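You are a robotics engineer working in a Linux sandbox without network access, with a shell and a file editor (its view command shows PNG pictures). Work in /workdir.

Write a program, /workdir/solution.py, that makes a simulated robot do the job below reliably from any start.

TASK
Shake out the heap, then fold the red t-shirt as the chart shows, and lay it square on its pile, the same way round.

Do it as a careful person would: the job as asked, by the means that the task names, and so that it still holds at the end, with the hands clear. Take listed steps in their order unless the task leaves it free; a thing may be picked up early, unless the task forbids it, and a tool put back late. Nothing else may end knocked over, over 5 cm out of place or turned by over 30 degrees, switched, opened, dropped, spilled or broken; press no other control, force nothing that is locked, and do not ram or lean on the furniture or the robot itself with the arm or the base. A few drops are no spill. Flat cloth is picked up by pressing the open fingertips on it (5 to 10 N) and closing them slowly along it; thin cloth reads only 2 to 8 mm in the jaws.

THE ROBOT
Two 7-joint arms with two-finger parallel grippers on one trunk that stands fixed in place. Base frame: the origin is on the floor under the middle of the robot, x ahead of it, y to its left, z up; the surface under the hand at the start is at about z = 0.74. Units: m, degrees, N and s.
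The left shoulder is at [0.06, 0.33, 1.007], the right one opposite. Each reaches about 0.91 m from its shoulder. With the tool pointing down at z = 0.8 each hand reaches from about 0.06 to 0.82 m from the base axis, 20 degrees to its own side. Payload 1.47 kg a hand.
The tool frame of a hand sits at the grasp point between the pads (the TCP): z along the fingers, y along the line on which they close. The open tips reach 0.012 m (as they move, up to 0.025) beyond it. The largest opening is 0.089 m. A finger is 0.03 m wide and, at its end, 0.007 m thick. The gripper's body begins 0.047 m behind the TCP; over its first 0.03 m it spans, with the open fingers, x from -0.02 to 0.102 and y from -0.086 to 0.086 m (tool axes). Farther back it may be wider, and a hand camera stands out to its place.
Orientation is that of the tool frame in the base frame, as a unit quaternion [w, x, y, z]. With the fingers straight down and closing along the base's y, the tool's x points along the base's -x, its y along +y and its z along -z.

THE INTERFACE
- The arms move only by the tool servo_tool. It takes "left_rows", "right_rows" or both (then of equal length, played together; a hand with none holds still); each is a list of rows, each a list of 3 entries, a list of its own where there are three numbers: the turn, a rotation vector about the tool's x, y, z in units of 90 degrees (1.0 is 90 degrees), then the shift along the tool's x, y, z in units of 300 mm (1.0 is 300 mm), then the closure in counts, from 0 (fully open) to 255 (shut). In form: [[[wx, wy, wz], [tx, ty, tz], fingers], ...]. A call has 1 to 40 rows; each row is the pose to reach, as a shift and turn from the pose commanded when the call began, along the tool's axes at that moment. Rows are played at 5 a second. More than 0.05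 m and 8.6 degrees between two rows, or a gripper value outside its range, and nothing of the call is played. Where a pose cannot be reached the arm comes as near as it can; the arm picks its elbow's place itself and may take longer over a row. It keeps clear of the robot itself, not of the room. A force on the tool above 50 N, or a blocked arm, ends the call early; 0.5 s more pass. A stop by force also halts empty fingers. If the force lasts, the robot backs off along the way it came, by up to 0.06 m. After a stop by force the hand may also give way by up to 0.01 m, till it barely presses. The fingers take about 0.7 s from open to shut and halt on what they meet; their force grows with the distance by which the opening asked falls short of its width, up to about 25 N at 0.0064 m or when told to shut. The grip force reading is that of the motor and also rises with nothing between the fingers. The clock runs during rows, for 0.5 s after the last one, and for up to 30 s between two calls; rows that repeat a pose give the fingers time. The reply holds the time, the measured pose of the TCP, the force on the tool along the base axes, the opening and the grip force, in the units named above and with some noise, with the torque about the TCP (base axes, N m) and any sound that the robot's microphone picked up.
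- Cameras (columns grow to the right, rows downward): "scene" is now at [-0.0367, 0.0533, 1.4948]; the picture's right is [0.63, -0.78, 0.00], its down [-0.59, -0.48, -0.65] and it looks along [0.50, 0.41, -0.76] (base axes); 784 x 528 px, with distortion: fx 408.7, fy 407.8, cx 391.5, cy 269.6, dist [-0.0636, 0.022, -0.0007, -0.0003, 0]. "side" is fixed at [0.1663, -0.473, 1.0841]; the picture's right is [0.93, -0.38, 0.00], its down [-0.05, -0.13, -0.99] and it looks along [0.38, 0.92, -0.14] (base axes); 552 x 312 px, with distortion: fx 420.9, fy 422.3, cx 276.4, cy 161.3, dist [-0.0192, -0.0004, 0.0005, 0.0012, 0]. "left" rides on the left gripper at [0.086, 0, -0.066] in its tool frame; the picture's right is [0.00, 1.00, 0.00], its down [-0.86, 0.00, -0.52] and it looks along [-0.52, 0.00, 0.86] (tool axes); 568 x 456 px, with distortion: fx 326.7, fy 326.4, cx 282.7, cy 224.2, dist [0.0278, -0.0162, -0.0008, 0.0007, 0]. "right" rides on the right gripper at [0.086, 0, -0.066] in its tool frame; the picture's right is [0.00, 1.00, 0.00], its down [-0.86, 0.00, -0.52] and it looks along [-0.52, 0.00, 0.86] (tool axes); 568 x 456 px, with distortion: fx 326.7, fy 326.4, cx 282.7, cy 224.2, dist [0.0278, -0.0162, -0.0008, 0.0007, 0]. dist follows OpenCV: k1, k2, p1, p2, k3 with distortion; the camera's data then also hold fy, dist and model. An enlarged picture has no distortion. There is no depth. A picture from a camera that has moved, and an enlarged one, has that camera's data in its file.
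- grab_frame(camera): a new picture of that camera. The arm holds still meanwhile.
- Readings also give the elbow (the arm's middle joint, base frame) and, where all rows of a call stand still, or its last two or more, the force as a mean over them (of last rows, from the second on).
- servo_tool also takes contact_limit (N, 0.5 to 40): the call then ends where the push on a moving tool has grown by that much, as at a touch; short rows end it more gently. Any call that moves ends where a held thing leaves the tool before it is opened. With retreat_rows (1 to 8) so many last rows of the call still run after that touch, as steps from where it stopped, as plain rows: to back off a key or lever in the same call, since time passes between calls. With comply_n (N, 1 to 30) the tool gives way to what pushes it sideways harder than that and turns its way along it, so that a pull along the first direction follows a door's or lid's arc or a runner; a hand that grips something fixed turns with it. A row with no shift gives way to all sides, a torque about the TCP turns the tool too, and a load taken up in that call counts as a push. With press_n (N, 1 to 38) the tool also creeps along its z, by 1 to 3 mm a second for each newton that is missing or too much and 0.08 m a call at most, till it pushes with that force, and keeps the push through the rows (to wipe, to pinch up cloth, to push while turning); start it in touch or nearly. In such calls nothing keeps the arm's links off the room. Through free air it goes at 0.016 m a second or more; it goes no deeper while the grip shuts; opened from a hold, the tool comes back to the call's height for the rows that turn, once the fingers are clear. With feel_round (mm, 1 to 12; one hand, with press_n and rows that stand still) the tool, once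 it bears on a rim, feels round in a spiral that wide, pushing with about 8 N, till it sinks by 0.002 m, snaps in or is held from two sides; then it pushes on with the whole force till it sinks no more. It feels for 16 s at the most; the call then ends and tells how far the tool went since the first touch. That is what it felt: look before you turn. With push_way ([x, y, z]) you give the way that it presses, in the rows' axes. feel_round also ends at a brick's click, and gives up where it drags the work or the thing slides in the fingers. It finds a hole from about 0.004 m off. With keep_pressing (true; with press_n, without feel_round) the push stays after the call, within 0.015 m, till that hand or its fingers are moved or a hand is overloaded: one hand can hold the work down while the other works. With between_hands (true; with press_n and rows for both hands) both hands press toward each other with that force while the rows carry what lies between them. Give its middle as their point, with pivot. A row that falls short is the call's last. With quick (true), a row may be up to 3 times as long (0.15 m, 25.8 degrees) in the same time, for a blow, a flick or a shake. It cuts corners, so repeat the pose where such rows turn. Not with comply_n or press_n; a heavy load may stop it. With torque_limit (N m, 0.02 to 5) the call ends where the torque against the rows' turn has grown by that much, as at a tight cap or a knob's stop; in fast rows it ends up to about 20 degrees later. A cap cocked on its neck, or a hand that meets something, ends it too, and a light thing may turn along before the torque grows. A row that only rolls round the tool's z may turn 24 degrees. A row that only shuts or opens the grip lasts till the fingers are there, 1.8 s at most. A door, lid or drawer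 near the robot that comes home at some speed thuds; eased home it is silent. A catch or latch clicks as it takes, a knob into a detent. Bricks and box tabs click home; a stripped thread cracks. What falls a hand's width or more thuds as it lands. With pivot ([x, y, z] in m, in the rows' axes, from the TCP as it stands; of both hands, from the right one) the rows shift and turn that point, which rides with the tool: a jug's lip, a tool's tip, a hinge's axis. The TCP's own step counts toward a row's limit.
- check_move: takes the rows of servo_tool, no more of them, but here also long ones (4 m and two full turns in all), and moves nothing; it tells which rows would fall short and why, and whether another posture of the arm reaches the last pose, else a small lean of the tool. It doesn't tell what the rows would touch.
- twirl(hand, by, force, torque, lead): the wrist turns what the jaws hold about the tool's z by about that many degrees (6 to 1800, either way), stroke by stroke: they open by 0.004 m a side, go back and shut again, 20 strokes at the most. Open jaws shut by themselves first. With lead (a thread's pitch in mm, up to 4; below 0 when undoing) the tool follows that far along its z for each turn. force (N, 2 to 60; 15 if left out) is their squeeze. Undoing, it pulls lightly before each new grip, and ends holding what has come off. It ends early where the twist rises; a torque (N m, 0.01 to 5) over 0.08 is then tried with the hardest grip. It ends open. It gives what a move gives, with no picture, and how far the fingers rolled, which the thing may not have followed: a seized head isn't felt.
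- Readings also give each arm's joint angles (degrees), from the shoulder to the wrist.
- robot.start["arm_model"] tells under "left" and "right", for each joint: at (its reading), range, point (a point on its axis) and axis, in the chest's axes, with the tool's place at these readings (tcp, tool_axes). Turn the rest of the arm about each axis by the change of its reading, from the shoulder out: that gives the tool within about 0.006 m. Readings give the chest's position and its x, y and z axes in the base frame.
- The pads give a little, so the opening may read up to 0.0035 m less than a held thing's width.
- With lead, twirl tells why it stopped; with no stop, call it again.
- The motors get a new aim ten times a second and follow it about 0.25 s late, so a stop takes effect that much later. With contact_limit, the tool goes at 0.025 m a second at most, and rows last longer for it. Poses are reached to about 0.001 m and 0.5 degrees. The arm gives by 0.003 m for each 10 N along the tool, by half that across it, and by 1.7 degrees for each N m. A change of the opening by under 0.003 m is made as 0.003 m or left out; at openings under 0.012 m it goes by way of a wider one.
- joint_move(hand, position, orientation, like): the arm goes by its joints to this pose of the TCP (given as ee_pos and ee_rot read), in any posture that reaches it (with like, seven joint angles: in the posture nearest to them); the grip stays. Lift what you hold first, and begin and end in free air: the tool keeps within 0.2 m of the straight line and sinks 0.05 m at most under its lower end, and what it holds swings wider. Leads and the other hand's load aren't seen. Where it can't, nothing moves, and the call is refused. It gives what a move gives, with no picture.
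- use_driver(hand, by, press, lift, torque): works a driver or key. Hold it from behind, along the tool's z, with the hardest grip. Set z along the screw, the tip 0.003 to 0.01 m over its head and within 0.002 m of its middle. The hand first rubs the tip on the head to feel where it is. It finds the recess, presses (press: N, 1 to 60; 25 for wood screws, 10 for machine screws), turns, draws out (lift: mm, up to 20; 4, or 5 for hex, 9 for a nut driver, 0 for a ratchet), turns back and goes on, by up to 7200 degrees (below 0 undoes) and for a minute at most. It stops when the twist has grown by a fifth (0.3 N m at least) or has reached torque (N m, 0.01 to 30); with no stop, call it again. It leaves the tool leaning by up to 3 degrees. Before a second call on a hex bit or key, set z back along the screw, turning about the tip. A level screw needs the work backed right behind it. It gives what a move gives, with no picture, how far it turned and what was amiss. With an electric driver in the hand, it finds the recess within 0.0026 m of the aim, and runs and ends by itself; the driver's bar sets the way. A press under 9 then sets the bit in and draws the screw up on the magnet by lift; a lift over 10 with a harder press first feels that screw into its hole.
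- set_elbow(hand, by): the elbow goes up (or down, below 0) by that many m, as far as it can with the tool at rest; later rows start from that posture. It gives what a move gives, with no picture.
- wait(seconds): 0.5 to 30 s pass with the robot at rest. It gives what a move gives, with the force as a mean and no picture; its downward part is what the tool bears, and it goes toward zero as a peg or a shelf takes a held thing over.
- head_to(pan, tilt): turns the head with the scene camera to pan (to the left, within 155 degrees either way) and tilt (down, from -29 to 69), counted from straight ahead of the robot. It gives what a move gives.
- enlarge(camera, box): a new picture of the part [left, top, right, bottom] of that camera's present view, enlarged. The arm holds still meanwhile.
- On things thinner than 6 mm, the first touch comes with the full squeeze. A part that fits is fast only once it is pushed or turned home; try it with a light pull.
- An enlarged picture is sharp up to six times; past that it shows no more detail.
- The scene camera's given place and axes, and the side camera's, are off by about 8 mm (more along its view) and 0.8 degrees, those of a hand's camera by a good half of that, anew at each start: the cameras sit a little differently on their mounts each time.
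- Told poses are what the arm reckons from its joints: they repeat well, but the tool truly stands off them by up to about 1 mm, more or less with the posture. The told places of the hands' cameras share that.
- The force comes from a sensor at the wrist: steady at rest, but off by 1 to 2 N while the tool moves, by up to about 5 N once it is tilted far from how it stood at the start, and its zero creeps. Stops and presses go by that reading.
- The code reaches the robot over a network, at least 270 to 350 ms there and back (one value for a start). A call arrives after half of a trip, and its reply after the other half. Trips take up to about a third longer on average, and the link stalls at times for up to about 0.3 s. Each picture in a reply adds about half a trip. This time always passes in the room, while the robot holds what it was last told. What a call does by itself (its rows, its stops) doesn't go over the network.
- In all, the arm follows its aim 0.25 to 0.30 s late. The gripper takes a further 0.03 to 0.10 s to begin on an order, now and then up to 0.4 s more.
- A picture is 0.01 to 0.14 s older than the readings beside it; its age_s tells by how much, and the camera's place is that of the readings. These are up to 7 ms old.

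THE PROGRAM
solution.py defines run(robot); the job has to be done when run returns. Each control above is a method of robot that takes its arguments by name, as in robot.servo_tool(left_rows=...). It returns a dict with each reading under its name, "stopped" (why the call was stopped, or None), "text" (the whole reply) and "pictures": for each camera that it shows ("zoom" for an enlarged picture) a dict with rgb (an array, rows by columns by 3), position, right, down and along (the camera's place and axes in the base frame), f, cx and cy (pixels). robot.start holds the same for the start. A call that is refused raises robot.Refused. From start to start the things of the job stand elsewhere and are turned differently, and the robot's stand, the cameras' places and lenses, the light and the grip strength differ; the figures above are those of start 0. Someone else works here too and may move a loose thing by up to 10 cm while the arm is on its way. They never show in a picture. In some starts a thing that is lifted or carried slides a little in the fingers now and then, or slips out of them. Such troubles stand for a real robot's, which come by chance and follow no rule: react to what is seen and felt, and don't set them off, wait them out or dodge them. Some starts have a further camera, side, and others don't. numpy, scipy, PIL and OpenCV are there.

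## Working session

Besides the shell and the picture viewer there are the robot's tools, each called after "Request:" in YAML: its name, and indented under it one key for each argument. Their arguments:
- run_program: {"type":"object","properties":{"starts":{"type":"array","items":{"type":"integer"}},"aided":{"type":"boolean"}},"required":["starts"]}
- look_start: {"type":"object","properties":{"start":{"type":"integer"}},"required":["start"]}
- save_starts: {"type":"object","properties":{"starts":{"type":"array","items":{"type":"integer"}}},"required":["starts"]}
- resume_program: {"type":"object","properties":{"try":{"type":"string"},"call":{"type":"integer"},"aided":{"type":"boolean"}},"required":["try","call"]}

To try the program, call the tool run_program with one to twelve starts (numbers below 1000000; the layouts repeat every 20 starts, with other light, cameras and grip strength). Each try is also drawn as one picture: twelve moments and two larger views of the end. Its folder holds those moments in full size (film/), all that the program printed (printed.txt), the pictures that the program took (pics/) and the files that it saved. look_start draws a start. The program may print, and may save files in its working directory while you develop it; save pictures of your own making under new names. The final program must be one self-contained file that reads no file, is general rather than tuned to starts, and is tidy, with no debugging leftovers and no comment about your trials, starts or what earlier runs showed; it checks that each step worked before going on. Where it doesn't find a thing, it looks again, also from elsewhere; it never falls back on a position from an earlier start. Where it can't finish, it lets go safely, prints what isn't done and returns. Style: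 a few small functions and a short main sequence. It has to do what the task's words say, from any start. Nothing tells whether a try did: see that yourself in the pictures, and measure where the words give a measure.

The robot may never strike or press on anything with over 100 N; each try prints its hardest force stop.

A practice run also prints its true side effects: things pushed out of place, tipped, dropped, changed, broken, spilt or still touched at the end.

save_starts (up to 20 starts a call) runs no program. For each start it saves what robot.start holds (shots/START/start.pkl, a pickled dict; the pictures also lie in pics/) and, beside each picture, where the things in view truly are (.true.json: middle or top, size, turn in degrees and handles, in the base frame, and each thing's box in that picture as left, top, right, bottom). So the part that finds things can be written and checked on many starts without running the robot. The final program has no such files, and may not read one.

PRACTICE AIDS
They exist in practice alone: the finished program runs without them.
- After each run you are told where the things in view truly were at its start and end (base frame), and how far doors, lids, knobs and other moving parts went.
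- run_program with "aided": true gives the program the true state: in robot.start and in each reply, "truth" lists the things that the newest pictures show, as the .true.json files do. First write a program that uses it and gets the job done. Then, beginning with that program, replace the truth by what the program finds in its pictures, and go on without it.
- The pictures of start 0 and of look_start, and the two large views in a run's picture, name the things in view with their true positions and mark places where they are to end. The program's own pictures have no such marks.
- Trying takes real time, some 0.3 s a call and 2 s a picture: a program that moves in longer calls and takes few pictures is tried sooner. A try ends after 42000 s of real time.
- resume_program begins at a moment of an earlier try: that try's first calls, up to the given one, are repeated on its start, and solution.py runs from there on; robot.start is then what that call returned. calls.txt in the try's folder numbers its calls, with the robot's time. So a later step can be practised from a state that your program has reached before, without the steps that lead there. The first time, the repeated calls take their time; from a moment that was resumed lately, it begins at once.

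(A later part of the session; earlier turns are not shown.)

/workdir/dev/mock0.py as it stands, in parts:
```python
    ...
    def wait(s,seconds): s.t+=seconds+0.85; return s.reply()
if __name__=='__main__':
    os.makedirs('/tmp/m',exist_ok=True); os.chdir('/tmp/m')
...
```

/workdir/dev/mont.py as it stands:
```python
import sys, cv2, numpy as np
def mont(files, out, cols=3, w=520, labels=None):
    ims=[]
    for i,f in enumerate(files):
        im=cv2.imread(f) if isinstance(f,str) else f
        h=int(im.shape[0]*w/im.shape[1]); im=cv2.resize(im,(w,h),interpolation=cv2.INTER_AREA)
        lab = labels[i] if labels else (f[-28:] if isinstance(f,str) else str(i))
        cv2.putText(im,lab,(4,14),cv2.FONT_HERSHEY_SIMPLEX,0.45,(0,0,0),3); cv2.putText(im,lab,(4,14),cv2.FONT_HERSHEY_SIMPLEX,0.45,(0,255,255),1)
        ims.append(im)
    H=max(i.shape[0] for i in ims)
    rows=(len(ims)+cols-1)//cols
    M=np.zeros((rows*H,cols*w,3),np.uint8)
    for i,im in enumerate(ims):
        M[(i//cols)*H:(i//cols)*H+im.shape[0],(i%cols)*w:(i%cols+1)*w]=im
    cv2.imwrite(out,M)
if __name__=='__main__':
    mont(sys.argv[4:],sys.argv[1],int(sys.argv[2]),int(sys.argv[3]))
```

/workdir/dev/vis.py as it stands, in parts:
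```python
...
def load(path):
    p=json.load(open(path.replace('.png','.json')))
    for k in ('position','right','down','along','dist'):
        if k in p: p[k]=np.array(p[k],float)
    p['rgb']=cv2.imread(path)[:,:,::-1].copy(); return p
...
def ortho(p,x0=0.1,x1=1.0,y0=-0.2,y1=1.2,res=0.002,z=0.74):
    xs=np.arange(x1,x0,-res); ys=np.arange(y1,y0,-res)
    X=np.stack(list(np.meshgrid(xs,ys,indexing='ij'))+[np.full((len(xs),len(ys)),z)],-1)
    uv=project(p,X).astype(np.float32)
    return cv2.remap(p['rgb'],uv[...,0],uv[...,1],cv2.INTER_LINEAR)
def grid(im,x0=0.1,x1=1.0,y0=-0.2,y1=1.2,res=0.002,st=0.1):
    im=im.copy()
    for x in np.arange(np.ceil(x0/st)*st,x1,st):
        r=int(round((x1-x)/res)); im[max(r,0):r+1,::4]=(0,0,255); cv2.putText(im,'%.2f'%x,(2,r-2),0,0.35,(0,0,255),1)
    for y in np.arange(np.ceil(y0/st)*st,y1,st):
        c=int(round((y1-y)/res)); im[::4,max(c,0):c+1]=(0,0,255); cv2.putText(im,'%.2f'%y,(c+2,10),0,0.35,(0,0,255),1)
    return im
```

Request:
run_program:
  starts: [0,1,2,3,4,5,6,7,8,9,10,11]
  aided: true

```text
start 0: the program ran to its end; ended at 75 s after 34 calls; force stops 0; side effects: none; picture: runs/005_start0/film.png
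truly, at the start (base frame, m): red t-shirt middle [0.443, 0.434, 0.772], its own corners (two of the hem, then the upper outer ends) [[0.364, 0.43, 0.741], [0.436, 0.439, 0.741], [0.492, 0.336, 0.741], [0.388, 0.511, 0.741]], the middle of its top edge [0.527, 0.412, 0.745], 20% lying open; folded red t-shirt middle [0.465, 0.06, 0.779], turned -86.0 degrees; folded red t-shirt middle [0.477, 0.066, 0.758], turned -89.0 degrees; shirt board middle [0.47, 0.065, 0.746], turned -87.0 degrees
truly, at the end (base frame, m): red t-shirt middle [0.368, 0.729, 0.753], its own corners (two of the hem, then the upper outer ends) [[0.373, 0.732, 0.742], [0.379, 0.485, 0.743], [0.413, 0.586, 0.741], [0.334, 0.977, 0.756]], the middle of its top edge [0.373, 0.789, 0.75], 39% lying open; folded red t-shirt middle [0.465, 0.06, 0.779], turned -86.0 degrees; folded red t-shirt middle [0.477, 0.066, 0.758], turned -89.0 degrees; shirt board middle [0.47, 0.065, 0.746], turned -87.0 degrees

start 1: the program ran to its end; ended at 75 s after 34 calls; force stops 0; side effects: none; picture: runs/005_start1/film.png
truly, at the start (base frame, m): red t-shirt middle [0.443, 0.434, 0.772], its own corners (two of the hem, then the upper outer ends) [[0.364, 0.43, 0.741], [0.436, 0.439, 0.741], [0.492, 0.336, 0.741], [0.388, 0.511, 0.741]], the middle of its top edge [0.527, 0.412, 0.745], 20% lying open; folded red t-shirt middle [0.392, 0.055, 0.779], turned -74.0 degrees; folded red t-shirt middle [0.402, 0.066, 0.758], turned -77.0 degrees; shirt board middle [0.396, 0.06, 0.746], turned -75.0 degrees
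truly, at the end (base frame, m): red t-shirt middle [0.375, 0.748, 0.753], its own corners (two of the hem, then the upper outer ends) [[0.457, 0.699, 0.759], [0.437, 0.598, 0.746], [0.396, 0.536, 0.756], [0.392, 0.963, 0.756]], the middle of its top edge [0.354, 0.74, 0.764], 38% lying open; folded red t-shirt middle [0.392, 0.055, 0.779], turned -74.0 degrees; folded red t-shirt middle [0.402, 0.066, 0.758], turned -77.0 degrees; shirt board middle [0.396, 0.06, 0.746], turned -75.0 degrees

start 2: the program ran to its end; ended at 75 s after 34 calls; force stops 0; side effects: none; picture: runs/005_start2/film.png
truly, at the start (base frame, m): red t-shirt middle [0.443, 0.434, 0.772], its own corners (two of the hem, then the upper outer ends) [[0.364, 0.43, 0.741], [0.436, 0.439, 0.741], [0.492, 0.336, 0.741], [0.388, 0.511, 0.741]], the middle of its top edge [0.527, 0.412, 0.745], 20% lying open; folded red t-shirt middle [0.457, 0.074, 0.779], turned -86.0 degrees; folded red t-shirt middle [0.469, 0.08, 0.758], turned -89.0 degrees; shirt board middle [0.462, 0.079, 0.746], turned -88.0 degrees
truly, at the end (base frame, m): red t-shirt middle [0.374, 0.688, 0.753], its own corners (two of the hem, then the upper outer ends) [[0.471, 0.493, 0.743], [0.352, 0.643, 0.742], [0.365, 0.95, 0.748], [0.358, 0.565, 0.741]], the middle of its top edge [0.32, 0.701, 0.754], 42% lying open; folded red t-shirt middle [0.457, 0.074, 0.779], turned -86.0 degrees; folded red t-shirt middle [0.469, 0.08, 0.758], turned -89.0 degrees; shirt board middle [0.462, 0.079, 0.746], turned -88.0 degrees

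start 3: the program ran to its end; ended at 88 s after 34 calls; force stops 0; side effects: none; picture: runs/005_start3/film.png
truly, at the start (base frame, m): red t-shirt middle [0.437, 0.416, 0.772], its own corners (two of the hem, then the upper outer ends) [[0.516, 0.421, 0.741], [0.444, 0.412, 0.741], [0.387, 0.514, 0.741], [0.492, 0.339, 0.741]], the middle of its top edge [0.353, 0.438, 0.745], 20% lying open; folded red t-shirt middle [0.352, 0.03, 0.779], turned -89.0 degrees; folded red t-shirt middle [0.362, 0.034, 0.758], turned -92.0 degrees; shirt board middle [0.358, 0.035, 0.746], turned -90.0 degrees
truly, at the end (base frame, m): red t-shirt middle [0.364, 0.695, 0.753], its own corners (two of the hem, then the upper outer ends) [[0.384, 0.694, 0.742], [0.327, 0.95, 0.752], [0.351, 0.62, 0.767], [0.358, 0.485, 0.75]], the middle of its top edge [0.382, 0.538, 0.747], 39% lying open; folded red t-shirt middle [0.352, 0.03, 0.779], turned -89.0 degrees; folded red t-shirt middle [0.362, 0.034, 0.758], turned -92.0 degrees; shirt board middle [0.358, 0.035, 0.746], turned -90.0 degrees

start 4: the program ran to its end; ended at 65 s after 26 calls; force stops 0; side effects: none; picture: runs/005_start4/film.png
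truly, at the start (base frame, m): red t-shirt middle [0.437, 0.416, 0.772], its own corners (two of the hem, then the upper outer ends) [[0.516, 0.42, 0.741], [0.444, 0.411, 0.741], [0.388, 0.514, 0.741], [0.492, 0.339, 0.741]], the middle of its top edge [0.353, 0.438, 0.745], 20% lying open; folded red t-shirt middle [0.466, 0.052, 0.779], turned -91.0 degrees; folded red t-shirt middle [0.476, 0.054, 0.758], turned -94.0 degrees; shirt board middle [0.471, 0.057, 0.746], turned -93.0 degrees
truly, at the end (base frame, m): red t-shirt middle [0.31, 0.463, 0.754], its own corners (two of the hem, then the upper outer ends) [[0.247, 0.249, 0.742], [0.263, 0.414, 0.772], [0.295, 0.704, 0.744], [0.299, 0.291, 0.751]], the middle of its top edge [0.42, 0.508, 0.744], 40% lying open; folded red t-shirt middle [0.466, 0.052, 0.779], turned -91.0 degrees; folded red t-shirt middle [0.476, 0.054, 0.758], turned -94.0 degrees; shirt board middle [0.471, 0.057, 0.746], turned -93.0 degrees

start 5: the program ran to its end; ended at 56 s after 26 calls; force stops 0; side effects: none; picture: runs/005_start5/film.png
truly, at the start (base frame, m): red t-shirt middle [0.443, 0.434, 0.772], its own corners (two of the hem, then the upper outer ends) [[0.364, 0.43, 0.741], [0.436, 0.439, 0.741], [0.492, 0.336, 0.741], [0.388, 0.511, 0.741]], the middle of its top edge [0.527, 0.412, 0.745], 20% lying open; folded red t-shirt middle [0.455, 0.039, 0.779], turned -94.0 degrees; folded red t-shirt middle [0.465, 0.039, 0.758], turned -97.0 degrees; shirt board middle [0.46, 0.044, 0.746], turned -95.0 degrees
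truly, at the end (base frame, m): red t-shirt middle [0.624, 0.505, 0.751], its own corners (two of the hem, then the upper outer ends) [[0.507, 0.439, 0.742], [0.605, 0.309, 0.745], [0.684, 0.326, 0.752], [0.594, 0.707, 0.741]], the middle of its top edge [0.613, 0.531, 0.753], 36% lying open; folded red t-shirt middle [0.455, 0.039, 0.779], turned -94.0 degrees; folded red t-shirt middle [0.465, 0.039, 0.758], turned -97.0 degrees; shirt board middle [0.46, 0.044, 0.746], turned -95.0 degrees; folding chart middle [0.889, 0.389, 0.873], turned -97.0 degrees

start 6: the program ran to its end; ended at 51 s after 25 calls; force stops 0; side effects: none; picture: runs/005_start6/film.png
truly, at the start (base frame, m): red t-shirt middle [0.437, 0.416, 0.772], its own corners (two of the hem, then the upper outer ends) [[0.516, 0.42, 0.741], [0.444, 0.411, 0.741], [0.388, 0.514, 0.741], [0.492, 0.339, 0.741]], the middle of its top edge [0.353, 0.438, 0.745], 20% lying open; folded red t-shirt middle [0.403, 0.077, 0.779], turned -106.0 degrees; folded red t-shirt middle [0.413, 0.078, 0.758], turned -108.0 degrees; shirt board middle [0.41, 0.08, 0.746], turned -107.0 degrees
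truly, at the end (base frame, m): red t-shirt middle [0.358, 0.711, 0.756], its own corners (two of the hem, then the upper outer ends) [[0.407, 0.499, 0.742], [0.398, 0.643, 0.774], [0.342, 0.958, 0.744], [0.409, 0.59, 0.741]], the middle of its top edge [0.36, 0.758, 0.754], 31% lying open; folded red t-shirt middle [0.403, 0.077, 0.779], turned -106.0 degrees; folded red t-shirt middle [0.413, 0.078, 0.758], turned -108.0 degrees; shirt board middle [0.41, 0.08, 0.746], turned -107.0 degrees

start 7: the program ran to its end; ended at 52 s after 25 calls; force stops 0; side effects: none; picture: runs/005_start7/film.png
truly, at the start (base frame, m): red t-shirt middle [0.443, 0.434, 0.772], its own corners (two of the hem, then the upper outer ends) [[0.364, 0.43, 0.741], [0.436, 0.439, 0.741], [0.492, 0.336, 0.741], [0.388, 0.511, 0.741]], the middle of its top edge [0.527, 0.412, 0.745], 20% lying open; folded red t-shirt middle [0.456, 0.071, 0.779], turned -63.0 degrees; folded red t-shirt middle [0.463, 0.076, 0.758], turned -66.0 degrees; shirt board middle [0.458, 0.078, 0.746], turned -65.0 degrees
truly, at the end (base frame, m): red t-shirt middle [0.37, 0.774, 0.754], its own corners (two of the hem, then the upper outer ends) [[0.266, 0.672, 0.748], [0.41, 0.554, 0.746], [0.38, 0.634, 0.741], [0.316, 0.91, 0.741]], the middle of its top edge [0.401, 0.816, 0.75], 43% lying open; folded red t-shirt middle [0.456, 0.071, 0.779], turned -63.0 degrees

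start 8: the program ran to its end; ended at 53 s after 25 calls; force stops 1, the hardest at 134 N; side effects: none; picture: runs/005_start8/film.png
truly, at the start (base frame, m): red t-shirt middle [0.437, 0.416, 0.772], its own corners (two of the hem, then the upper outer ends) [[0.516, 0.42, 0.741], [0.444, 0.411, 0.741], [0.388, 0.514, 0.741], [0.492, 0.339, 0.741]], the middle of its top edge [0.353, 0.438, 0.745], 20% lying open; folded red t-shirt middle [0.482, 0.077, 0.779], turned -101.0 degrees; folded red t-shirt middle [0.491, 0.075, 0.758], turned -104.0 degrees; shirt board middle [0.488, 0.081, 0.746], turned -102.0 degrees
truly, at the end (base frame, m): red t-shirt middle [0.361, 0.359, 0.759], its own corners (two of the hem, then the upper outer ends) [[0.482, 0.295, 0.748], [0.515, 0.461, 0.742], [0.393, 0.296, 0.741], [0.272, 0.281, 0.743]], the middle of its top edge [0.331, 0.415, 0.749], 28% lying open; folded red t-shirt middle [0.482, 0.077, 0.779], turned -101.0 degrees; folded red t-shirt middle [0.491, 0.075, 0.758], turned -104.0 degrees; shirt board middle [0.488, 0.081, 0.746], turned -102.0 degrees

start 9: the program ran to its end; ended at 72 s after 25 calls; force stops 0; side effects: none; picture: runs/005_start9/film.png
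truly, at the start (base frame, m): red t-shirt middle [0.443, 0.434, 0.772], its own corners (two of the hem, then the upper outer ends) [[0.364, 0.43, 0.741], [0.436, 0.439, 0.741], [0.492, 0.336, 0.741], [0.388, 0.511, 0.741]], the middle of its top edge [0.527, 0.412, 0.745], 20% lying open; folded red t-shirt middle [0.391, 0.067, 0.779], turned -83.0 degrees; folded red t-shirt middle [0.402, 0.077, 0.758], turned -85.0 degrees; shirt board middle [0.395, 0.072, 0.746], turned -84.0 degrees
truly, at the end (base frame, m): red t-shirt middle [0.397, 0.487, 0.748], its own corners (two of the hem, then the upper outer ends) [[0.28, 0.603, 0.771], [0.276, 0.349, 0.747], [0.495, 0.278, 0.741], [0.422, 0.611, 0.741]], the middle of its top edge [0.578, 0.515, 0.743], 66% lying open; folded red t-shirt middle [0.391, 0.067, 0.779], turned -83.0 degrees; folded red t-shirt middle [0.402, 0.077, 0.758], turned -85.0 degrees; shirt board middle [0.395, 0.072, 0.746], turned -84.0 degrees

start 10: the program ran to its end; ended at 63 s after 25 calls; force stops 1, the hardest at 181 N; side effects: none; picture: runs/005_start10/film.png
truly, at the start (base frame, m): red t-shirt middle [0.437, 0.416, 0.772], its own corners (two of the hem, then the upper outer ends) [[0.516, 0.42, 0.741], [0.444, 0.411, 0.741], [0.388, 0.514, 0.741], [0.492, 0.339, 0.741]], the middle of its top edge [0.353, 0.438, 0.745], 20% lying open; folded red t-shirt middle [0.474, 0.076, 0.779], turned -92.0 degrees; folded red t-shirt middle [0.484, 0.077, 0.758], turned -95.0 degrees; shirt board middle [0.48, 0.081, 0.746], turned -94.0 degrees
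truly, at the end (base frame, m): red t-shirt middle [0.564, 0.446, 0.749], its own corners (two of the hem, then the upper outer ends) [[0.412, 0.307, 0.745], [0.402, 0.602, 0.747], [0.625, 0.644, 0.741], [0.617, 0.254, 0.741]], the middle of its top edge [0.536, 0.457, 0.746], 59% lying open; folded red t-shirt middle [0.474, 0.076, 0.779], turned -92.0 degrees; folded red t-shirt middle [0.484, 0.077, 0.758], turned -95.0 degrees; shirt board middle [0.48, 0.081, 0.746], turned -94.0 degrees

start 11: the program ran to its end; ended at 61 s after 25 calls; force stops 2, the hardest at 121 N; side effects: none; picture: runs/005_start11/film.png
truly, at the start (base frame, m): red t-shirt middle [0.443, 0.434, 0.772], its own corners (two of the hem, then the upper outer ends) [[0.364, 0.43, 0.741], [0.436, 0.439, 0.741], [0.492, 0.336, 0.741], [0.388, 0.511, 0.741]], the middle of its top edge [0.527, 0.412, 0.745], 20% lying open; folded red t-shirt middle [0.381, 0.058, 0.779], turned -99.0 degrees; folded red t-shirt middle [0.39, 0.055, 0.758], turned -102.0 degrees; shirt board middle [0.386, 0.062, 0.746], turned -101.0 degrees
truly, at the end (base frame, m): red t-shirt middle [0.504, 0.549, 0.748], its own corners (two of the hem, then the upper outer ends) [[0.27, 0.615, 0.742], [0.422, 0.33, 0.75], [0.674, 0.393, 0.746], [0.463, 0.764, 0.749]], the middle of its top edge [0.504, 0.541, 0.742], 64% lying open; folded red t-shirt middle [0.381, 0.058, 0.779], turned -99.0 degrees; folded red t-shirt middle [0.39, 0.055, 0.758], turned -102.0 degrees; shirt board middle [0.386, 0.062, 0.746], turned -101.0 degrees
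```

```bash
cd /workdir; for i in 8 10; do echo == $i; cut -c1-260 runs/005_start$i/log.txt | sed 's/ gf/ /g' | grep -v truth; done; for i in 0 1 2 3 4 5 6 7 8 9 10 11; do grep real runs/005_start$i/log.txt | tail -1 | cut -c1-30; done; cat runs/005_start9/calls.txt | tr '\n' ';'
```

```text
== 8
layout 8
start t 9.4 real 26 | l p[0.4003, 0.5199, 1.2698] F[0.2, 0.2, 0.2] o0.0888 0.1 q[-7, -25, -20, 95, 1, 88, -26] | r p[0.4503, -0.0003, 1.05] F[0.0, 0.0, 0.0] o0.0888 0.1 q[42, -6, -1, 114, 0, 56, 0]
down t 12.7 real 86 | l p[0.3942, 0.4987, 0.7683] F[-0.4, 0.2, 3.8] o0.0504 0.8 q[-13, 6, -13, 149, 4, 25, -3] | r p[0.4813, 0.3503, 0.7714] F[-0.4, -0.9, 3.6] o0.0504 1.0 q[55, 65, 6, 60, -9, 25, 4]
pinched t 16.1 real 367 | l p[0.395, 0.4986, 0.7697] F[-0.1, -1.0, 4.9] o0.0053 20.9 q[-13, 6, -13, 149, 4, 25, -3] | r p[0.4801, 0.3504, 0.7726] F[-1.2, 0.8, 4.6] o0.0064 12.6 q[55, 65, 6, 61, -9, 25, 4]
  short left 0.0079 
  short right 0.0076 
two t 19.2 real 488 | l p[0.4215, 0.5923, 1.2211] F[-0.4, -13.3, -0.3] o0.0056 21.2 q[-14, -12, -20, 91, 0, 87, -15] | r p[0.4157, 0.2061, 1.2213] F[0.1, 13.4, 0.2] o0.0056 21.4 q[48, 14, 11, 69, -3, 66, 2]
  short left 0.0083 
  short right 0.0064 
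two shaken t 22.6 real 698 | l p[0.4218, 0.5919, 1.2206] F[0.0, -13.2, -0.4] o0.0056 20.6 q[-14, -12, -20, 91, 0, 87, -15] | r p[0.4168, 0.2055, 1.2209] F[0.3, 13.1, -0.1] o0.0056 20.6 q[45, 14, 14, 69, -4, 66, 2]
  short left 0.0096 
  short right 0.0112 
laid t 27.3 real 929 | l p[0.2877, 0.6757, 0.7752] F[0.1, -13.9, 0.7] o0.0053 21.1 q[-30, 10, -25, 143, 17, 25, -36] | r p[0.2829, 0.2954, 0.786] F[1.0, 13.7, 0.4] o0.0053 20.9 q[63, 46, 10, 84, -9, 45, 6]
  short left 0.5302 
  short right 0.431 
look t 29.9 real 1070 | l p[0.2879, 0.6719, 0.7745] F[0.2, 0.0, -0.1] o0.0339 0.0 q[-30, 10, -25, 143, 17, 26, -36] | r p[0.2813, 0.3003, 0.791] F[0.0, 0.2, 0.1] o0.0339 0.1 q[63, 45, 10, 84, -9, 44, 6]
  stopped: stopped in row 2 (left hand): the force on the tool passed its limit at 134 N (the readings are from after the stop); the commanded pose is now the measured one
down t 32.0 real 1129 | l p[0.2853, 0.6794, 0.7656] F[-2.0, 1.1, 3.8] o0.0392 1.5 q[-31, 13, -25, 143, 19, 23, -36] | r p[0.273, 0.3286, 0.7654] F[-0.6, 0.2, 0.9] o0.0739 0.1 q[65, 52, 10, 77, -10, 43, 6]
pinched t 36.6 real 1359 | l p[0.5001, 0.5981, 0.7644] F[-0.8, -0.7, 2.3] o0.0 16.8 q[-14, 28, -18, 117, 14, 37, -10] | r p[0.5285, 0.308, 0.7713] F[0.5, 0.5, 4.1] o0.012 21.3 q[51, 64, 5, 62, -8, 27, 5]
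two t 39.5 real 1518 | l p[0.422, 0.4584, 1.2486] F[-0.1, 0.3, 0.1] o0.0 17.1 q[-4, -22, -10, 95, -5, 92, 5] | r p[0.4212, 0.1994, 1.2493] F[-0.4, -0.1, -1.1] o0.012 20.3 q[48, 18, 11, 59, -4, 74, 2]
two shaken t 43.5 real 1726 | l p[0.4221, 0.458, 1.2488] F[-0.3, 0.1, 0.0] o0.0 16.7 q[-4, -22, -10, 96, -6, 91, 5] | r p[0.4219, 0.1997, 1.2501] F[-0.3, 0.0, -0.3] o0.012 20.7 q[46, 18, 14, 59, -5, 74, 2]
laid t 48.3 real 1951 | l p[0.2568, 0.5929, 0.7763] F[0.4, 0.0, -0.2] o0.0 17.1 q[-20, -5, -35, 162, -4, 18, -16] | r p[0.2546, 0.3384, 0.7796] F[1.0, 0.8, 4.0] o0.012 20.4 q[68, 54, 10, 68, -10, 53, 9]
look t 52.7 real 2032 | l p[0.4021, 0.5181, 1.2687] F[-0.1, 0.0, 0.1] o0.0888 0.1 q[-6, -24, -20, 95, 1, 88, -26] | r p[0.4501, -0.0007, 1.0501] F[-0.2, 0.1, 0.3] o0.0888 0.1 q[41, -5, 0, 114, 0, 57, 0]
== 10
layout 10
start t 9.5 real 26 | l p[0.3998, 0.52, 1.2699] F[0.4, 0.1, -0.5] o0.0889 0.0 q[-8, -25, -19, 95, 2, 88, -26] | r p[0.45, -0.0, 1.0502] F[0.6, -0.6, 0.9] o0.0889 0.0 q[39, -6, 2, 114, 0, 56, 0]
down t 13.0 real 89 | l p[0.3935, 0.502, 0.7686] F[-0.1, -0.3, 1.5] o0.0504 0.5 q[-14, 6, -13, 148, 3, 25, -3] | r p[0.482, 0.3501, 0.7726] F[1.8, -2.0, 4.6] o0.0504 0.5 q[54, 65, 7, 60, -11, 25, 6]
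pinched t 21.5 real 641 | l p[0.3953, 0.5019, 0.7693] F[0.9, -0.7, 7.3] o0.0084 3.2 q[-14, 6, -13, 149, 4, 25, -3] | r p[0.4824, 0.3532, 0.7724] F[1.0, -1.5, 7.6] o0.0048 23.8 q[54, 66, 7, 59, -11, 26, 6]
  short left 0.0092 
  short right 0.0089 
two t 24.4 real 777 | l p[0.4238, 0.5925, 1.2163] F[-0.1, -12.3, -0.8] o0.004 21.7 q[-15, -12, -19, 92, 0, 86, -15] | r p[0.4175, 0.2056, 1.2136] F[2.5, 11.4, 0.1] o0.0044 24.1 q[46, 14, 13, 71, -4, 65, 2]
  short left 0.0082 
  short right 0.0075 
two shaken t 27.9 real 1011 | l p[0.4237, 0.5932, 1.2173] F[-0.3, -12.6, -0.4] o0.004 21.3 q[-15, -12, -19, 92, 0, 86, -15] | r p[0.417, 0.2053, 1.2156] F[2.4, 11.1, 0.7] o0.0044 24.4 q[44, 14, 15, 70, -5, 66, 3]
  short left 0.01 
laid t 33.1 real 1227 | l p[0.6286, 0.6664, 0.7726] F[-0.3, -11.0, 3.0] o0.004 21.3 q[-22, 48, -12, 81, 12, 48, -3] | r p[0.6126, 0.2698, 0.7785] F[2.5, 9.7, 2.3] o0.0044 23.5 q[44, 65, 4, 66, -10, 9, 7]
  short left 0.3953 
look t 37.8 real 1382 | l p[0.6625, 0.675, 1.0184] F[0.0, -0.1, 0.1] o0.068 0.1 q[-27, 56, -10, 25, 8, 94, 4] | r p[0.4495, -0.0008, 1.046] F[0.7, -0.6, 1.2] o0.0884 0.1 q[31, -6, 9, 115, 1, 56, -1]
  stopped: stopped in row 5 (left hand): the force on the tool passed its limit at 181 N (the readings are from after the stop); the commanded pose is now the measured one
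down t 41.0 real 1404 | l p[0.5818, 0.6762, 0.7665] F[2.5, -1.5, 2.5] o0.0576 2.3 q[-27, 53, -10, 70, 7, 67, 23] | r p[0.4397, 0.2249, 0.9518] F[0.3, 1.5, 10.0] o0.0513 0.2 q[43, 30, 16, 86, -11, 50, 8]
pinched t 44.2 real 1436 | l p[0.5828, 0.6738, 0.7667] F[1.0, -1.6, 6.4] o0.0 19.1 q[-27, 53, -10, 71, 7, 67, 23] | r p[0.4383, 0.22, 0.9222] F[0.6, -0.5, 0.8] o0.0 19.9 q[43, 32, 16, 87, -12, 49, 8]
two t 48.1 real 1449 | l p[0.4227, 0.4638, 1.2487] F[0.1, -0.2, -0.1] o0.0 19.8 q[-14, -21, -4, 95, -2, 92, 1] | r p[0.4206, 0.2001, 1.2498] F[1.8, -1.4, 1.1] o0.0 19.4 q[42, 18, 19, 59, -8, 74, 3]
two shaken t 53.0 real 1470 | l p[0.422, 0.4634, 1.2499] F[0.1, 0.0, -0.2] o0.0 19.5 q[-13, -21, -5, 95, -2, 92, 1] | r p[0.4209, 0.1996, 1.2502] F[1.8, -1.5, 1.2] o0.0 19.5 q[41, 18, 21, 59, -8, 74, 4]
laid t 58.4 real 1485 | l p[0.2554, 0.5961, 0.778] F[-0.1, -0.1, 0.1] o0.0 19.7 q[-28, -5, -27, 161, -2, 19, -19] | r p[0.2528, 0.338, 0.7774] F[0.6, 0.0, 0.6] o0.0 19.4 q[64, 56, 16, 68, -17, 54, 12]
look t 62.7 real 1499 | l p[0.4023, 0.523, 1.2698] F[0.5, 0.2, -0.4] o0.0889 0.1 q[-17, -22, -14, 94, 6, 89, -30] | r p[0.4503, -0.0003, 1.0499] F[0.4, -0.5, 1.3] o0.0884 0.2 q[32, -6, 8, 114, 1, 57, -1]
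look t 74.7 real 1945 | l p[0.
look t 74.6 real 1798 | l p[0.
look t 73.9 real 1648 | l p[0.
look t 87.6 real 2071 | l p[0.
look t 63.9 real 2073 | l p[0.
look t 54.3 real 1759 | l p[0.
look t 49.7 real 795 | l p[0.4
look t 51.0 real 797 | l p[0.2
look t 52.7 real 2032 | l p[0.
look t 71.0 real 2300 | l p[0.
look t 62.7 real 1499 | l p[0.
look t 60.3 real 1456 | l p[0.
1 3.7 s joint_move;2 8.4 s joint_move;3 9.9 s head_to;4 10.3 s grab_frame;5 13.4 s servo_tool;6 30.9 s servo_tool;7 34.1 s servo_tool;8 34.5 s grab_frame;9 37.3 s servo_tool;10 37.6 s grab_frame;11 38.4 s grab_frame;12 42.5 s servo_tool;13 47.2 s servo_tool;14 47.6 s grab_frame;15 48.1 s grab_frame;16 51.3 s servo_tool;17 54.8 s servo_tool;18 57.8 s servo_tool;19 58.2 s grab_frame;20 60.9 s servo_tool;21 61.3 s grab_frame;22 61.9 s grab_frame;23 66.1 s servo_tool;24 71.0 s servo_tool;25 71.4 s grab_frame;
```

```bash
cd /workdir; python3 dev/mont.py dev/m1.png 4 480 $(ls runs/005_start9/pics/*.png | grep -v 000_ | tail -9) $(ls runs/005_start10/pics/*.png | grep -v 000_ | tail -9 | head -7)
```

```text
(no output)
```

View /workdir/dev/m1.png

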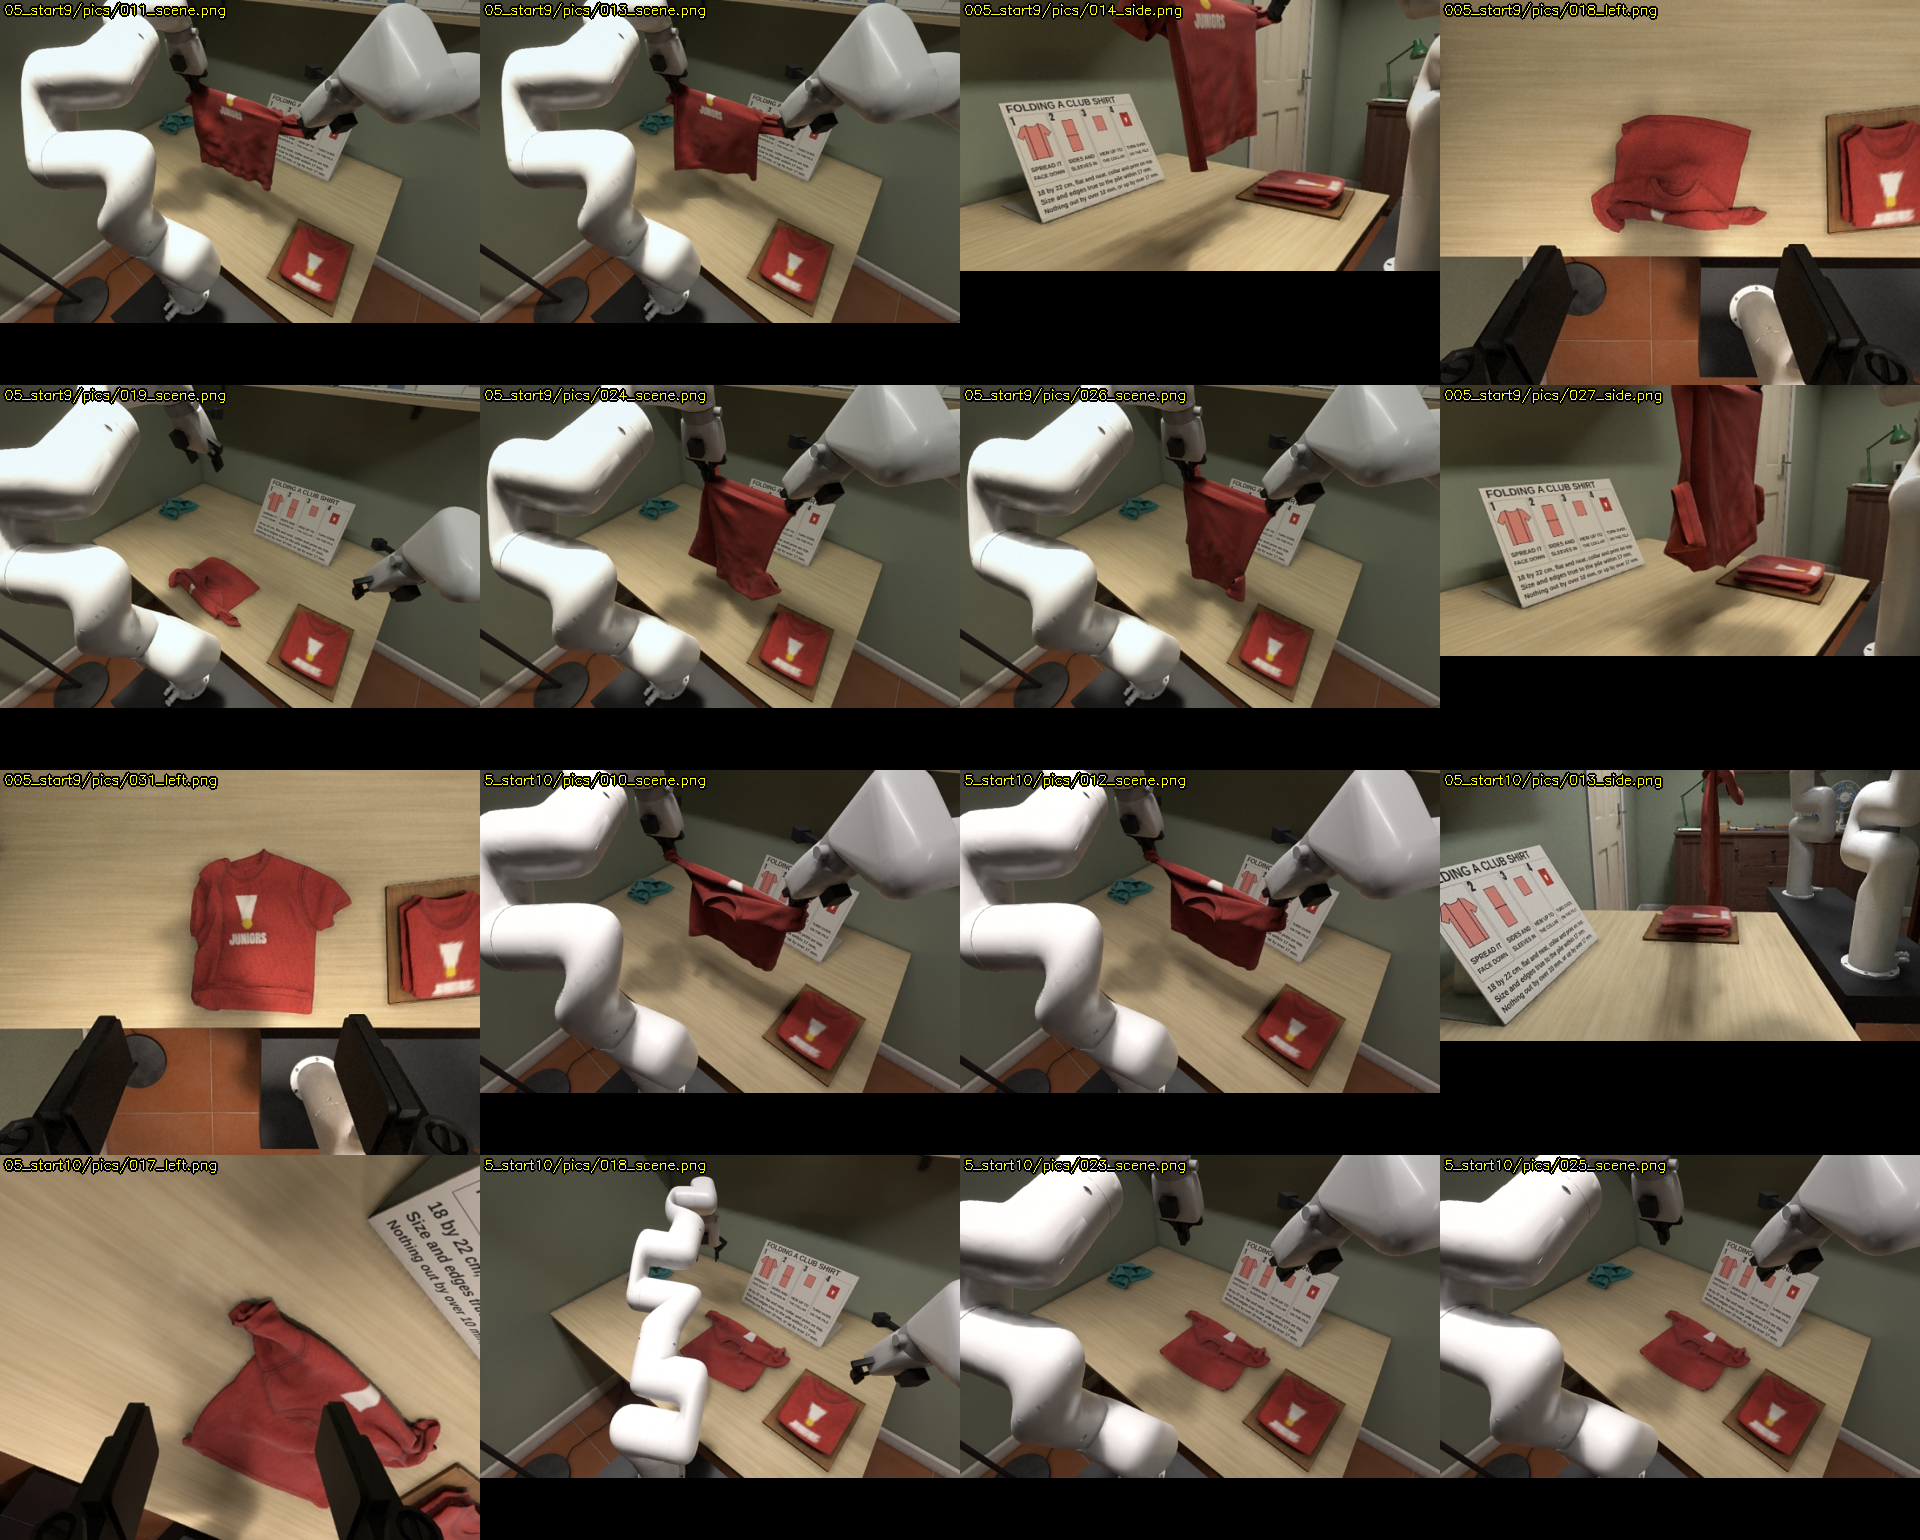

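```bash
cd /workdir; cat > dev/ov.py <<'E'
import sys,glob; sys.path.insert(0,'/workdir/dev')
from vis import *; from mont import mont
def orth(f,res=0.002,box=(0.15,0.8,0.15,1.02),z=0.745,g=True):
    p=load(f); a=dict(x0=box[0],x1=box[1],y0=box[2],y1=box[3],res=res)
    im=ortho(p,z=z,**a); return (grid(im,**a) if g else im)[:,:,::-1].copy()
if __name__=='__main__':
    fs=sys.argv[3:]; w=int(sys.argv[2])
    mont([orth(f,0.87/w) for f in fs],'/workdir/dev/m1.png',int(sys.argv[1]),w,[f[5:].replace('/pics','') for f in fs])
E
python3 dev/ov.py 4 470 $(for i in 0 1 2 3; do ls runs/005_start$i/pics/*left.png | tail -3 ; done | awk '{print}' ) runs/005_start{4,5,6,7}/pics/0[12]?_left.png 2>&1 | tail -1; for i in 0 1 2 3 4 5 6 7; do echo == $i;  grep -A1 -E "^(hung|shaken|pinched|look)|short|stopped|^tail|^sep" runs/005_start$i/log.txt | grep -v '^--' | sed -E 's/ F\[[^]]*\]//g; s/ q\[[^]]*\]//g; s/ real [0-9]+//; s/\{.*//' | grep -E "shaken|truth|short|stopped|tail|sep" | grep -A1 -E "^shaken|short|stopped|tail|sep"| grep -v '^--' | cut -c1-170; done
```

```text
FileNotFoundError: [Errno 2] No such file or directory: 'runs/005_start4/pics/0[12]?_left.json'
== 0
shaken t 22.4 | l p[0.3999, 0.3596, 1.3802] o0.0137 gf21.1 | r p[0.4497, -0.0001, 1.0498] o0.0889 gf0.1
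     truth [[0.367, 0.326, 1.22], [0.411, 0.358, 1.304], [0.508, 0.329, 1.302], [0.429, 0.364, 1.144]] neck [0.507, 0.372, 1.328] open 0.11 top 1.416 
tail [0.398 0.742]
     truth [[0.369, 0.783, 0.746], [0.348, 0.885, 0.745], [0.46, 0.916, 0.741], [0.39, 0.757, 0.752]] neck [0.419, 0.961, 0.745] open 0.26 top 0.814 
shaken t 46.5 | l p[0.3999, 0.3601, 1.3801] o0.0031 gf25.0 | r p[0.4499, -0.0004, 1.0497] o0.0889 gf0.0
     truth [[0.485, 0.417, 1.048], [0.381, 0.366, 0.882], [0.449, 0.404, 0.918], [0.407, 0.361, 1.367]] neck [0.48, 0.324, 1.161] open 0.11 top 1.387 
tail [0.386 0.488]
sep 0.46400628833675206 [0.3853 0.5051] [0.3483 0.9677]
  short left 0.1184 
  short right 0.1233 
  short left 0.1195 
  short right 0.1231 
     truth [[0.373, 0.732, 0.742], [0.379, 0.485, 0.743], [0.413, 0.586, 0.741], [0.334, 0.977, 0.756]] neck [0.373, 0.789, 0.75] open 0.39 top 0.78 
  short left 0.416 
  short right 0.3918 
  short left 0.4996 
  short right 0.4003 
two shaken t 68.1 | l p[0.3428, 0.9535, 0.8276] o0.0 gf18.6 | r p[0.3853, 0.4803, 0.9363] o0.0 gf20.2
  short left 0.2325 
  short right 0.2519 
  short left 0.5301 
  short right 0.2402 
     truth [[0.373, 0.732, 0.742], [0.379, 0.485, 0.743], [0.413, 0.586, 0.741], [0.334, 0.977, 0.756]] neck [0.373, 0.789, 0.75] open 0.39 top 0.78 
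== 1
  short left 0.0067 
shaken t 23.5 | l p[0.4031, 0.3604, 1.3741] o0.0108 gf25.2 | r p[0.4499, -0.0, 1.0499] o0.0888 gf0.0
     truth [[0.406, 0.319, 1.126], [0.405, 0.349, 1.211], [0.504, 0.369, 1.214], [0.345, 0.346, 1.044]] neck [0.458, 0.385, 1.154] open 0.12 top 1.387 
tail [0.308 0.65 ]
     truth [[0.383, 0.715, 0.744], [0.367, 0.813, 0.76], [0.461, 0.867, 0.743], [0.307, 0.664, 0.743]] neck [0.379, 0.764, 0.742] open 0.28 top 0.795 
  short left 0.0061 
shaken t 48.8 | l p[0.4036, 0.3639, 1.377] o0.0036 gf27.8 | r p[0.45, 0.0002, 1.0501] o0.0888 gf0.0
     truth [[0.536, 0.336, 1.09], [0.453, 0.424, 0.908], [0.439, 0.342, 0.927], [0.415, 0.364, 1.356]] neck [0.411, 0.334, 1.142] open 0.14 top 1.387 
  short left 0.0074 
     truth [[0.457, 0.699, 0.759], [0.437, 0.598, 0.746], [0.396, 0.536, 0.756], [0.392, 0.963, 0.756]] neck [0.354, 0.74, 0.764] open 0.38 top 0.784 
tail [0.39  0.538]
sep 0.432925869793158 [0.3878 0.5541] [0.3712 0.9867]
  short left 0.1093 
  short right 0.16 
     truth [[0.457, 0.699, 0.759], [0.437, 0.598, 0.746], [0.396, 0.536, 0.756], [0.392, 0.963, 0.756]] neck [0.354, 0.74, 0.764] open 0.38 top 0.784 
  short left 0.4845 
  short right 0.4075 
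  short left 0.5109 
  short right 0.4081 
two shaken t 69.2 | l p[0.3944, 1.009, 0.8864] o0.0 gf21.3 | r p[0.3942, 0.4694, 0.9145] o0.0 gf22.4
  short left 0.3155 
  short right 0.2346 
  short left 0.609 
  short right 0.465 
     truth [[0.457, 0.699, 0.759], [0.437, 0.598, 0.746], [0.396, 0.536, 0.756], [0.392, 0.963, 0.756]] neck [0.354, 0.74, 0.764] open 0.38 top 0.784 
== 2
shaken t 21.7 | l p[0.3999, 0.3598, 1.3794] o0.0093 gf21.0 | r p[0.4501, 0.0001, 1.0498] o0.0888 gf0.1
     truth [[0.414, 0.354, 1.286], [0.455, 0.373, 1.345], [0.487, 0.34, 1.151], [0.346, 0.332, 1.14]] neck [0.449, 0.411, 1.155] open 0.11 top 1.412 
tail [0.5   0.796]
     truth [[0.339, 0.872, 0.757], [0.384, 0.937, 0.75], [0.48, 0.79, 0.747], [0.27, 0.739, 0.743]] neck [0.363, 0.762, 0.743] open 0.3 top 0.813 
shaken t 44.2 | l p[0.3999, 0.3605, 1.3797] o0.0036 gf13.6 | r p[0.45, -0.0001, 1.0497] o0.0888 gf0.0
     truth [[0.463, 0.306, 0.866], [0.439, 0.415, 1.025], [0.399, 0.359, 1.352], [0.379, 0.396, 0.881]] neck [0.376, 0.312, 1.116] open 0.11 top 1.373 
tail [0.482 0.488]
sep 0.46515972939432243 [0.4761 0.5031] [0.3542 0.9521]
  short left 0.1183 
  short right 0.1504 
  short left 0.1185 
  short right 0.1504 
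     truth [[0.471, 0.493, 0.743], [0.352, 0.642, 0.742], [0.341, 0.942, 0.759], [0.359, 0.564, 0.741]] neck [0.32, 0.698, 0.754] open 0.41 top 0.795 
  short left 0.4253 
  short right 0.3728 
  short left 0.5154 
  short right 0.3826 
two shaken t 66.6 | l p[0.3418, 0.9243, 0.7875] o0.0 gf18.0 | r p[0.4706, 0.4348, 0.9222] o0.0 gf17.5
  short left 0.1988 
  short right 0.2602 
  short left 0.515 
  short right 0.125 
     truth [[0.471, 0.493, 0.743], [0.352, 0.643, 0.742], [0.365, 0.95, 0.748], [0.358, 0.565, 0.741]] neck [0.32, 0.701, 0.754] open 0.42 top 0.794 
== 3
shaken t 23.6 | l p[0.4016, 0.36, 1.3774] o0.0108 gf24.1 | r p[0.4502, 0.0005, 1.05] o0.0888 gf0.0
     truth [[0.461, 0.407, 1.155], [0.381, 0.381, 1.139], [0.46, 0.385, 1.177], [0.474, 0.342, 1.277]] neck [0.441, 0.341, 1.23] open 0.11 top 1.403 
tail [0.292 0.77 ]
     truth [[0.364, 0.793, 0.742], [0.292, 0.777, 0.752], [0.389, 0.817, 0.752], [0.45, 0.893, 0.743]] neck [0.381, 0.837, 0.768] open 0.21 top 0.82 
shaken t 52.2 | l p[0.4007, 0.3602, 1.3779] o0.0036 gf7.6 | r p[0.4501, -0.0004, 1.0499] o0.0888 gf0.1
     truth [[0.402, 0.41, 1.086], [0.4, 0.36, 1.356], [0.457, 0.312, 1.032], [0.368, 0.372, 0.875]] neck [0.439, 0.356, 0.924] open 0.11 top 1.376 
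tail [0.348 0.486]
sep 0.4671448081699019 [0.3507 0.5021] [0.3395 0.9691]
  short left 0.0186 
  short right 0.0289 
  short left 0.0185 
  short right 0.0302 
     truth [[0.384, 0.694, 0.742], [0.326, 0.949, 0.752], [0.351, 0.62, 0.767], [0.358, 0.485, 0.75]] neck [0.382, 0.538, 0.747] open 0.39 top 0.793 
  short left 0.0173 
  short right 0.0274 
  short left 0.0189 
  short right 0.0343 
two shaken t 77.2 | l p[0.4187, 0.6575, 1.2389] o0.0 gf23.3 | r p[0.4185, 0.1975, 1.2542] o0.0 gf20.9
  short left 0.0186 
  short right 0.0295 
  short left 0.0189 
  short right 0.0286 
     truth [[0.384, 0.694, 0.742], [0.327, 0.95, 0.752], [0.351, 0.62, 0.767], [0.358, 0.485, 0.75]] neck [0.382, 0.538, 0.747] open 0.39 top 0.793 
== 4
shaken t 27.2 | l p[0.4006, 0.36, 1.3807] o0.0049 gf28.1 | r p[0.4501, 0.0002, 1.05] o0.0887 gf0.1
     truth [[0.392, 0.296, 0.907], [0.431, 0.299, 1.069], [0.423, 0.365, 1.361], [0.436, 0.386, 0.924]] neck [0.453, 0.311, 1.151] open 0.09 top 1.383 
== 5
shaken t 23.5 | l p[0.4003, 0.3602, 1.3797] o0.0036 gf27.6 | r p[0.4503, 0.0002, 1.0492] o0.0888 gf0.2
     truth [[0.315, 0.378, 1.096], [0.466, 0.36, 0.947], [0.525, 0.366, 1.006], [0.423, 0.398, 1.313]] neck [0.452, 0.326, 1.207] open 0.15 top 1.389 
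  short left 0.0067 
two shaken t 45.1 | l p[0.4223, 0.5968, 1.2146] o0.0041 gf28.1 | r p[0.4192, 0.2015, 1.216] o0.0041 gf28.0
  short right 0.01 
  short left 0.3913 
     truth [[0.507, 0.439, 0.742], [0.605, 0.309, 0.745], [0.684, 0.326, 0.752], [0.594, 0.707, 0.741]] neck [0.613, 0.531, 0.753] open 0.36 top 0.779 
== 6
shaken t 23.1 | l p[0.3996, 0.3599, 1.3803] o0.0048 gf27.7 | r p[0.45, -0.0002, 1.0502] o0.0888 gf0.1
     truth [[0.381, 0.317, 0.902], [0.395, 0.284, 1.069], [0.418, 0.364, 1.357], [0.437, 0.376, 0.919]] neck [0.46, 0.328, 1.145] open 0.08 top 1.38 
  short left 0.1843 
  short right 0.2138 
  short left 0.1837 
  short right 0.214 
     truth [[0.407, 0.499, 0.742], [0.398, 0.643, 0.774], [0.342, 0.958, 0.744], [0.409, 0.59, 0.741]] neck [0.36, 0.758, 0.754] open 0.31 top 0.789 
  short left 0.3769 
  short right 0.3803 
  short left 0.4633 
  short right 0.4182 
two shaken t 42.0 | l p[0.337, 0.8564, 0.8431] o0.0 gf20.4 | r p[0.4128, 0.4541, 0.8879] o0.0 gf22.0
  short left 0.2168 
  short right 0.2436 
  short left 0.3198 
  short right 0.0925 
     truth [[0.407, 0.499, 0.742], [0.398, 0.643, 0.774], [0.342, 0.958, 0.744], [0.409, 0.59, 0.741]] neck [0.36, 0.758, 0.754] open 0.31 top 0.789 
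== 7
shaken t 22.8 | l p[0.4017, 0.3597, 1.3767] o0.0036 gf22.1 | r p[0.4503, -0.0002, 1.0494] o0.0888 gf0.1
     truth [[0.327, 0.35, 1.083], [0.477, 0.317, 0.945], [0.403, 0.383, 1.005], [0.418, 0.401, 1.302]] neck [0.483, 0.377, 1.208] open 0.13 top 1.385 
  short left 0.231 
  short right 0.2509 
     truth [[0.266, 0.672, 0.748], [0.41, 0.554, 0.746], [0.38, 0.634, 0.741], [0.316, 0.91, 0.741]] neck [0.401, 0.816, 0.75] open 0.43 top 0.789 
  short left 0.3034 
  short right 0.3841 
  short left 0.3865 
  short right 0.3855 
two shaken t 41.5 | l p[0.4214, 0.8369, 0.9146] o0.0 gf17.8 | r p[0.3982, 0.4523, 0.9294] o0.0 gf17.0
  short left 0.4137 
  short right 0.44 
  short left 0.1629 
  short right 0.2966 
     truth [[0.266, 0.672, 0.748], [0.41, 0.554, 0.746], [0.38, 0.634, 0.741], [0.316, 0.91, 0.741]] neck [0.401, 0.816, 0.75] open 0.43 top 0.789 
```

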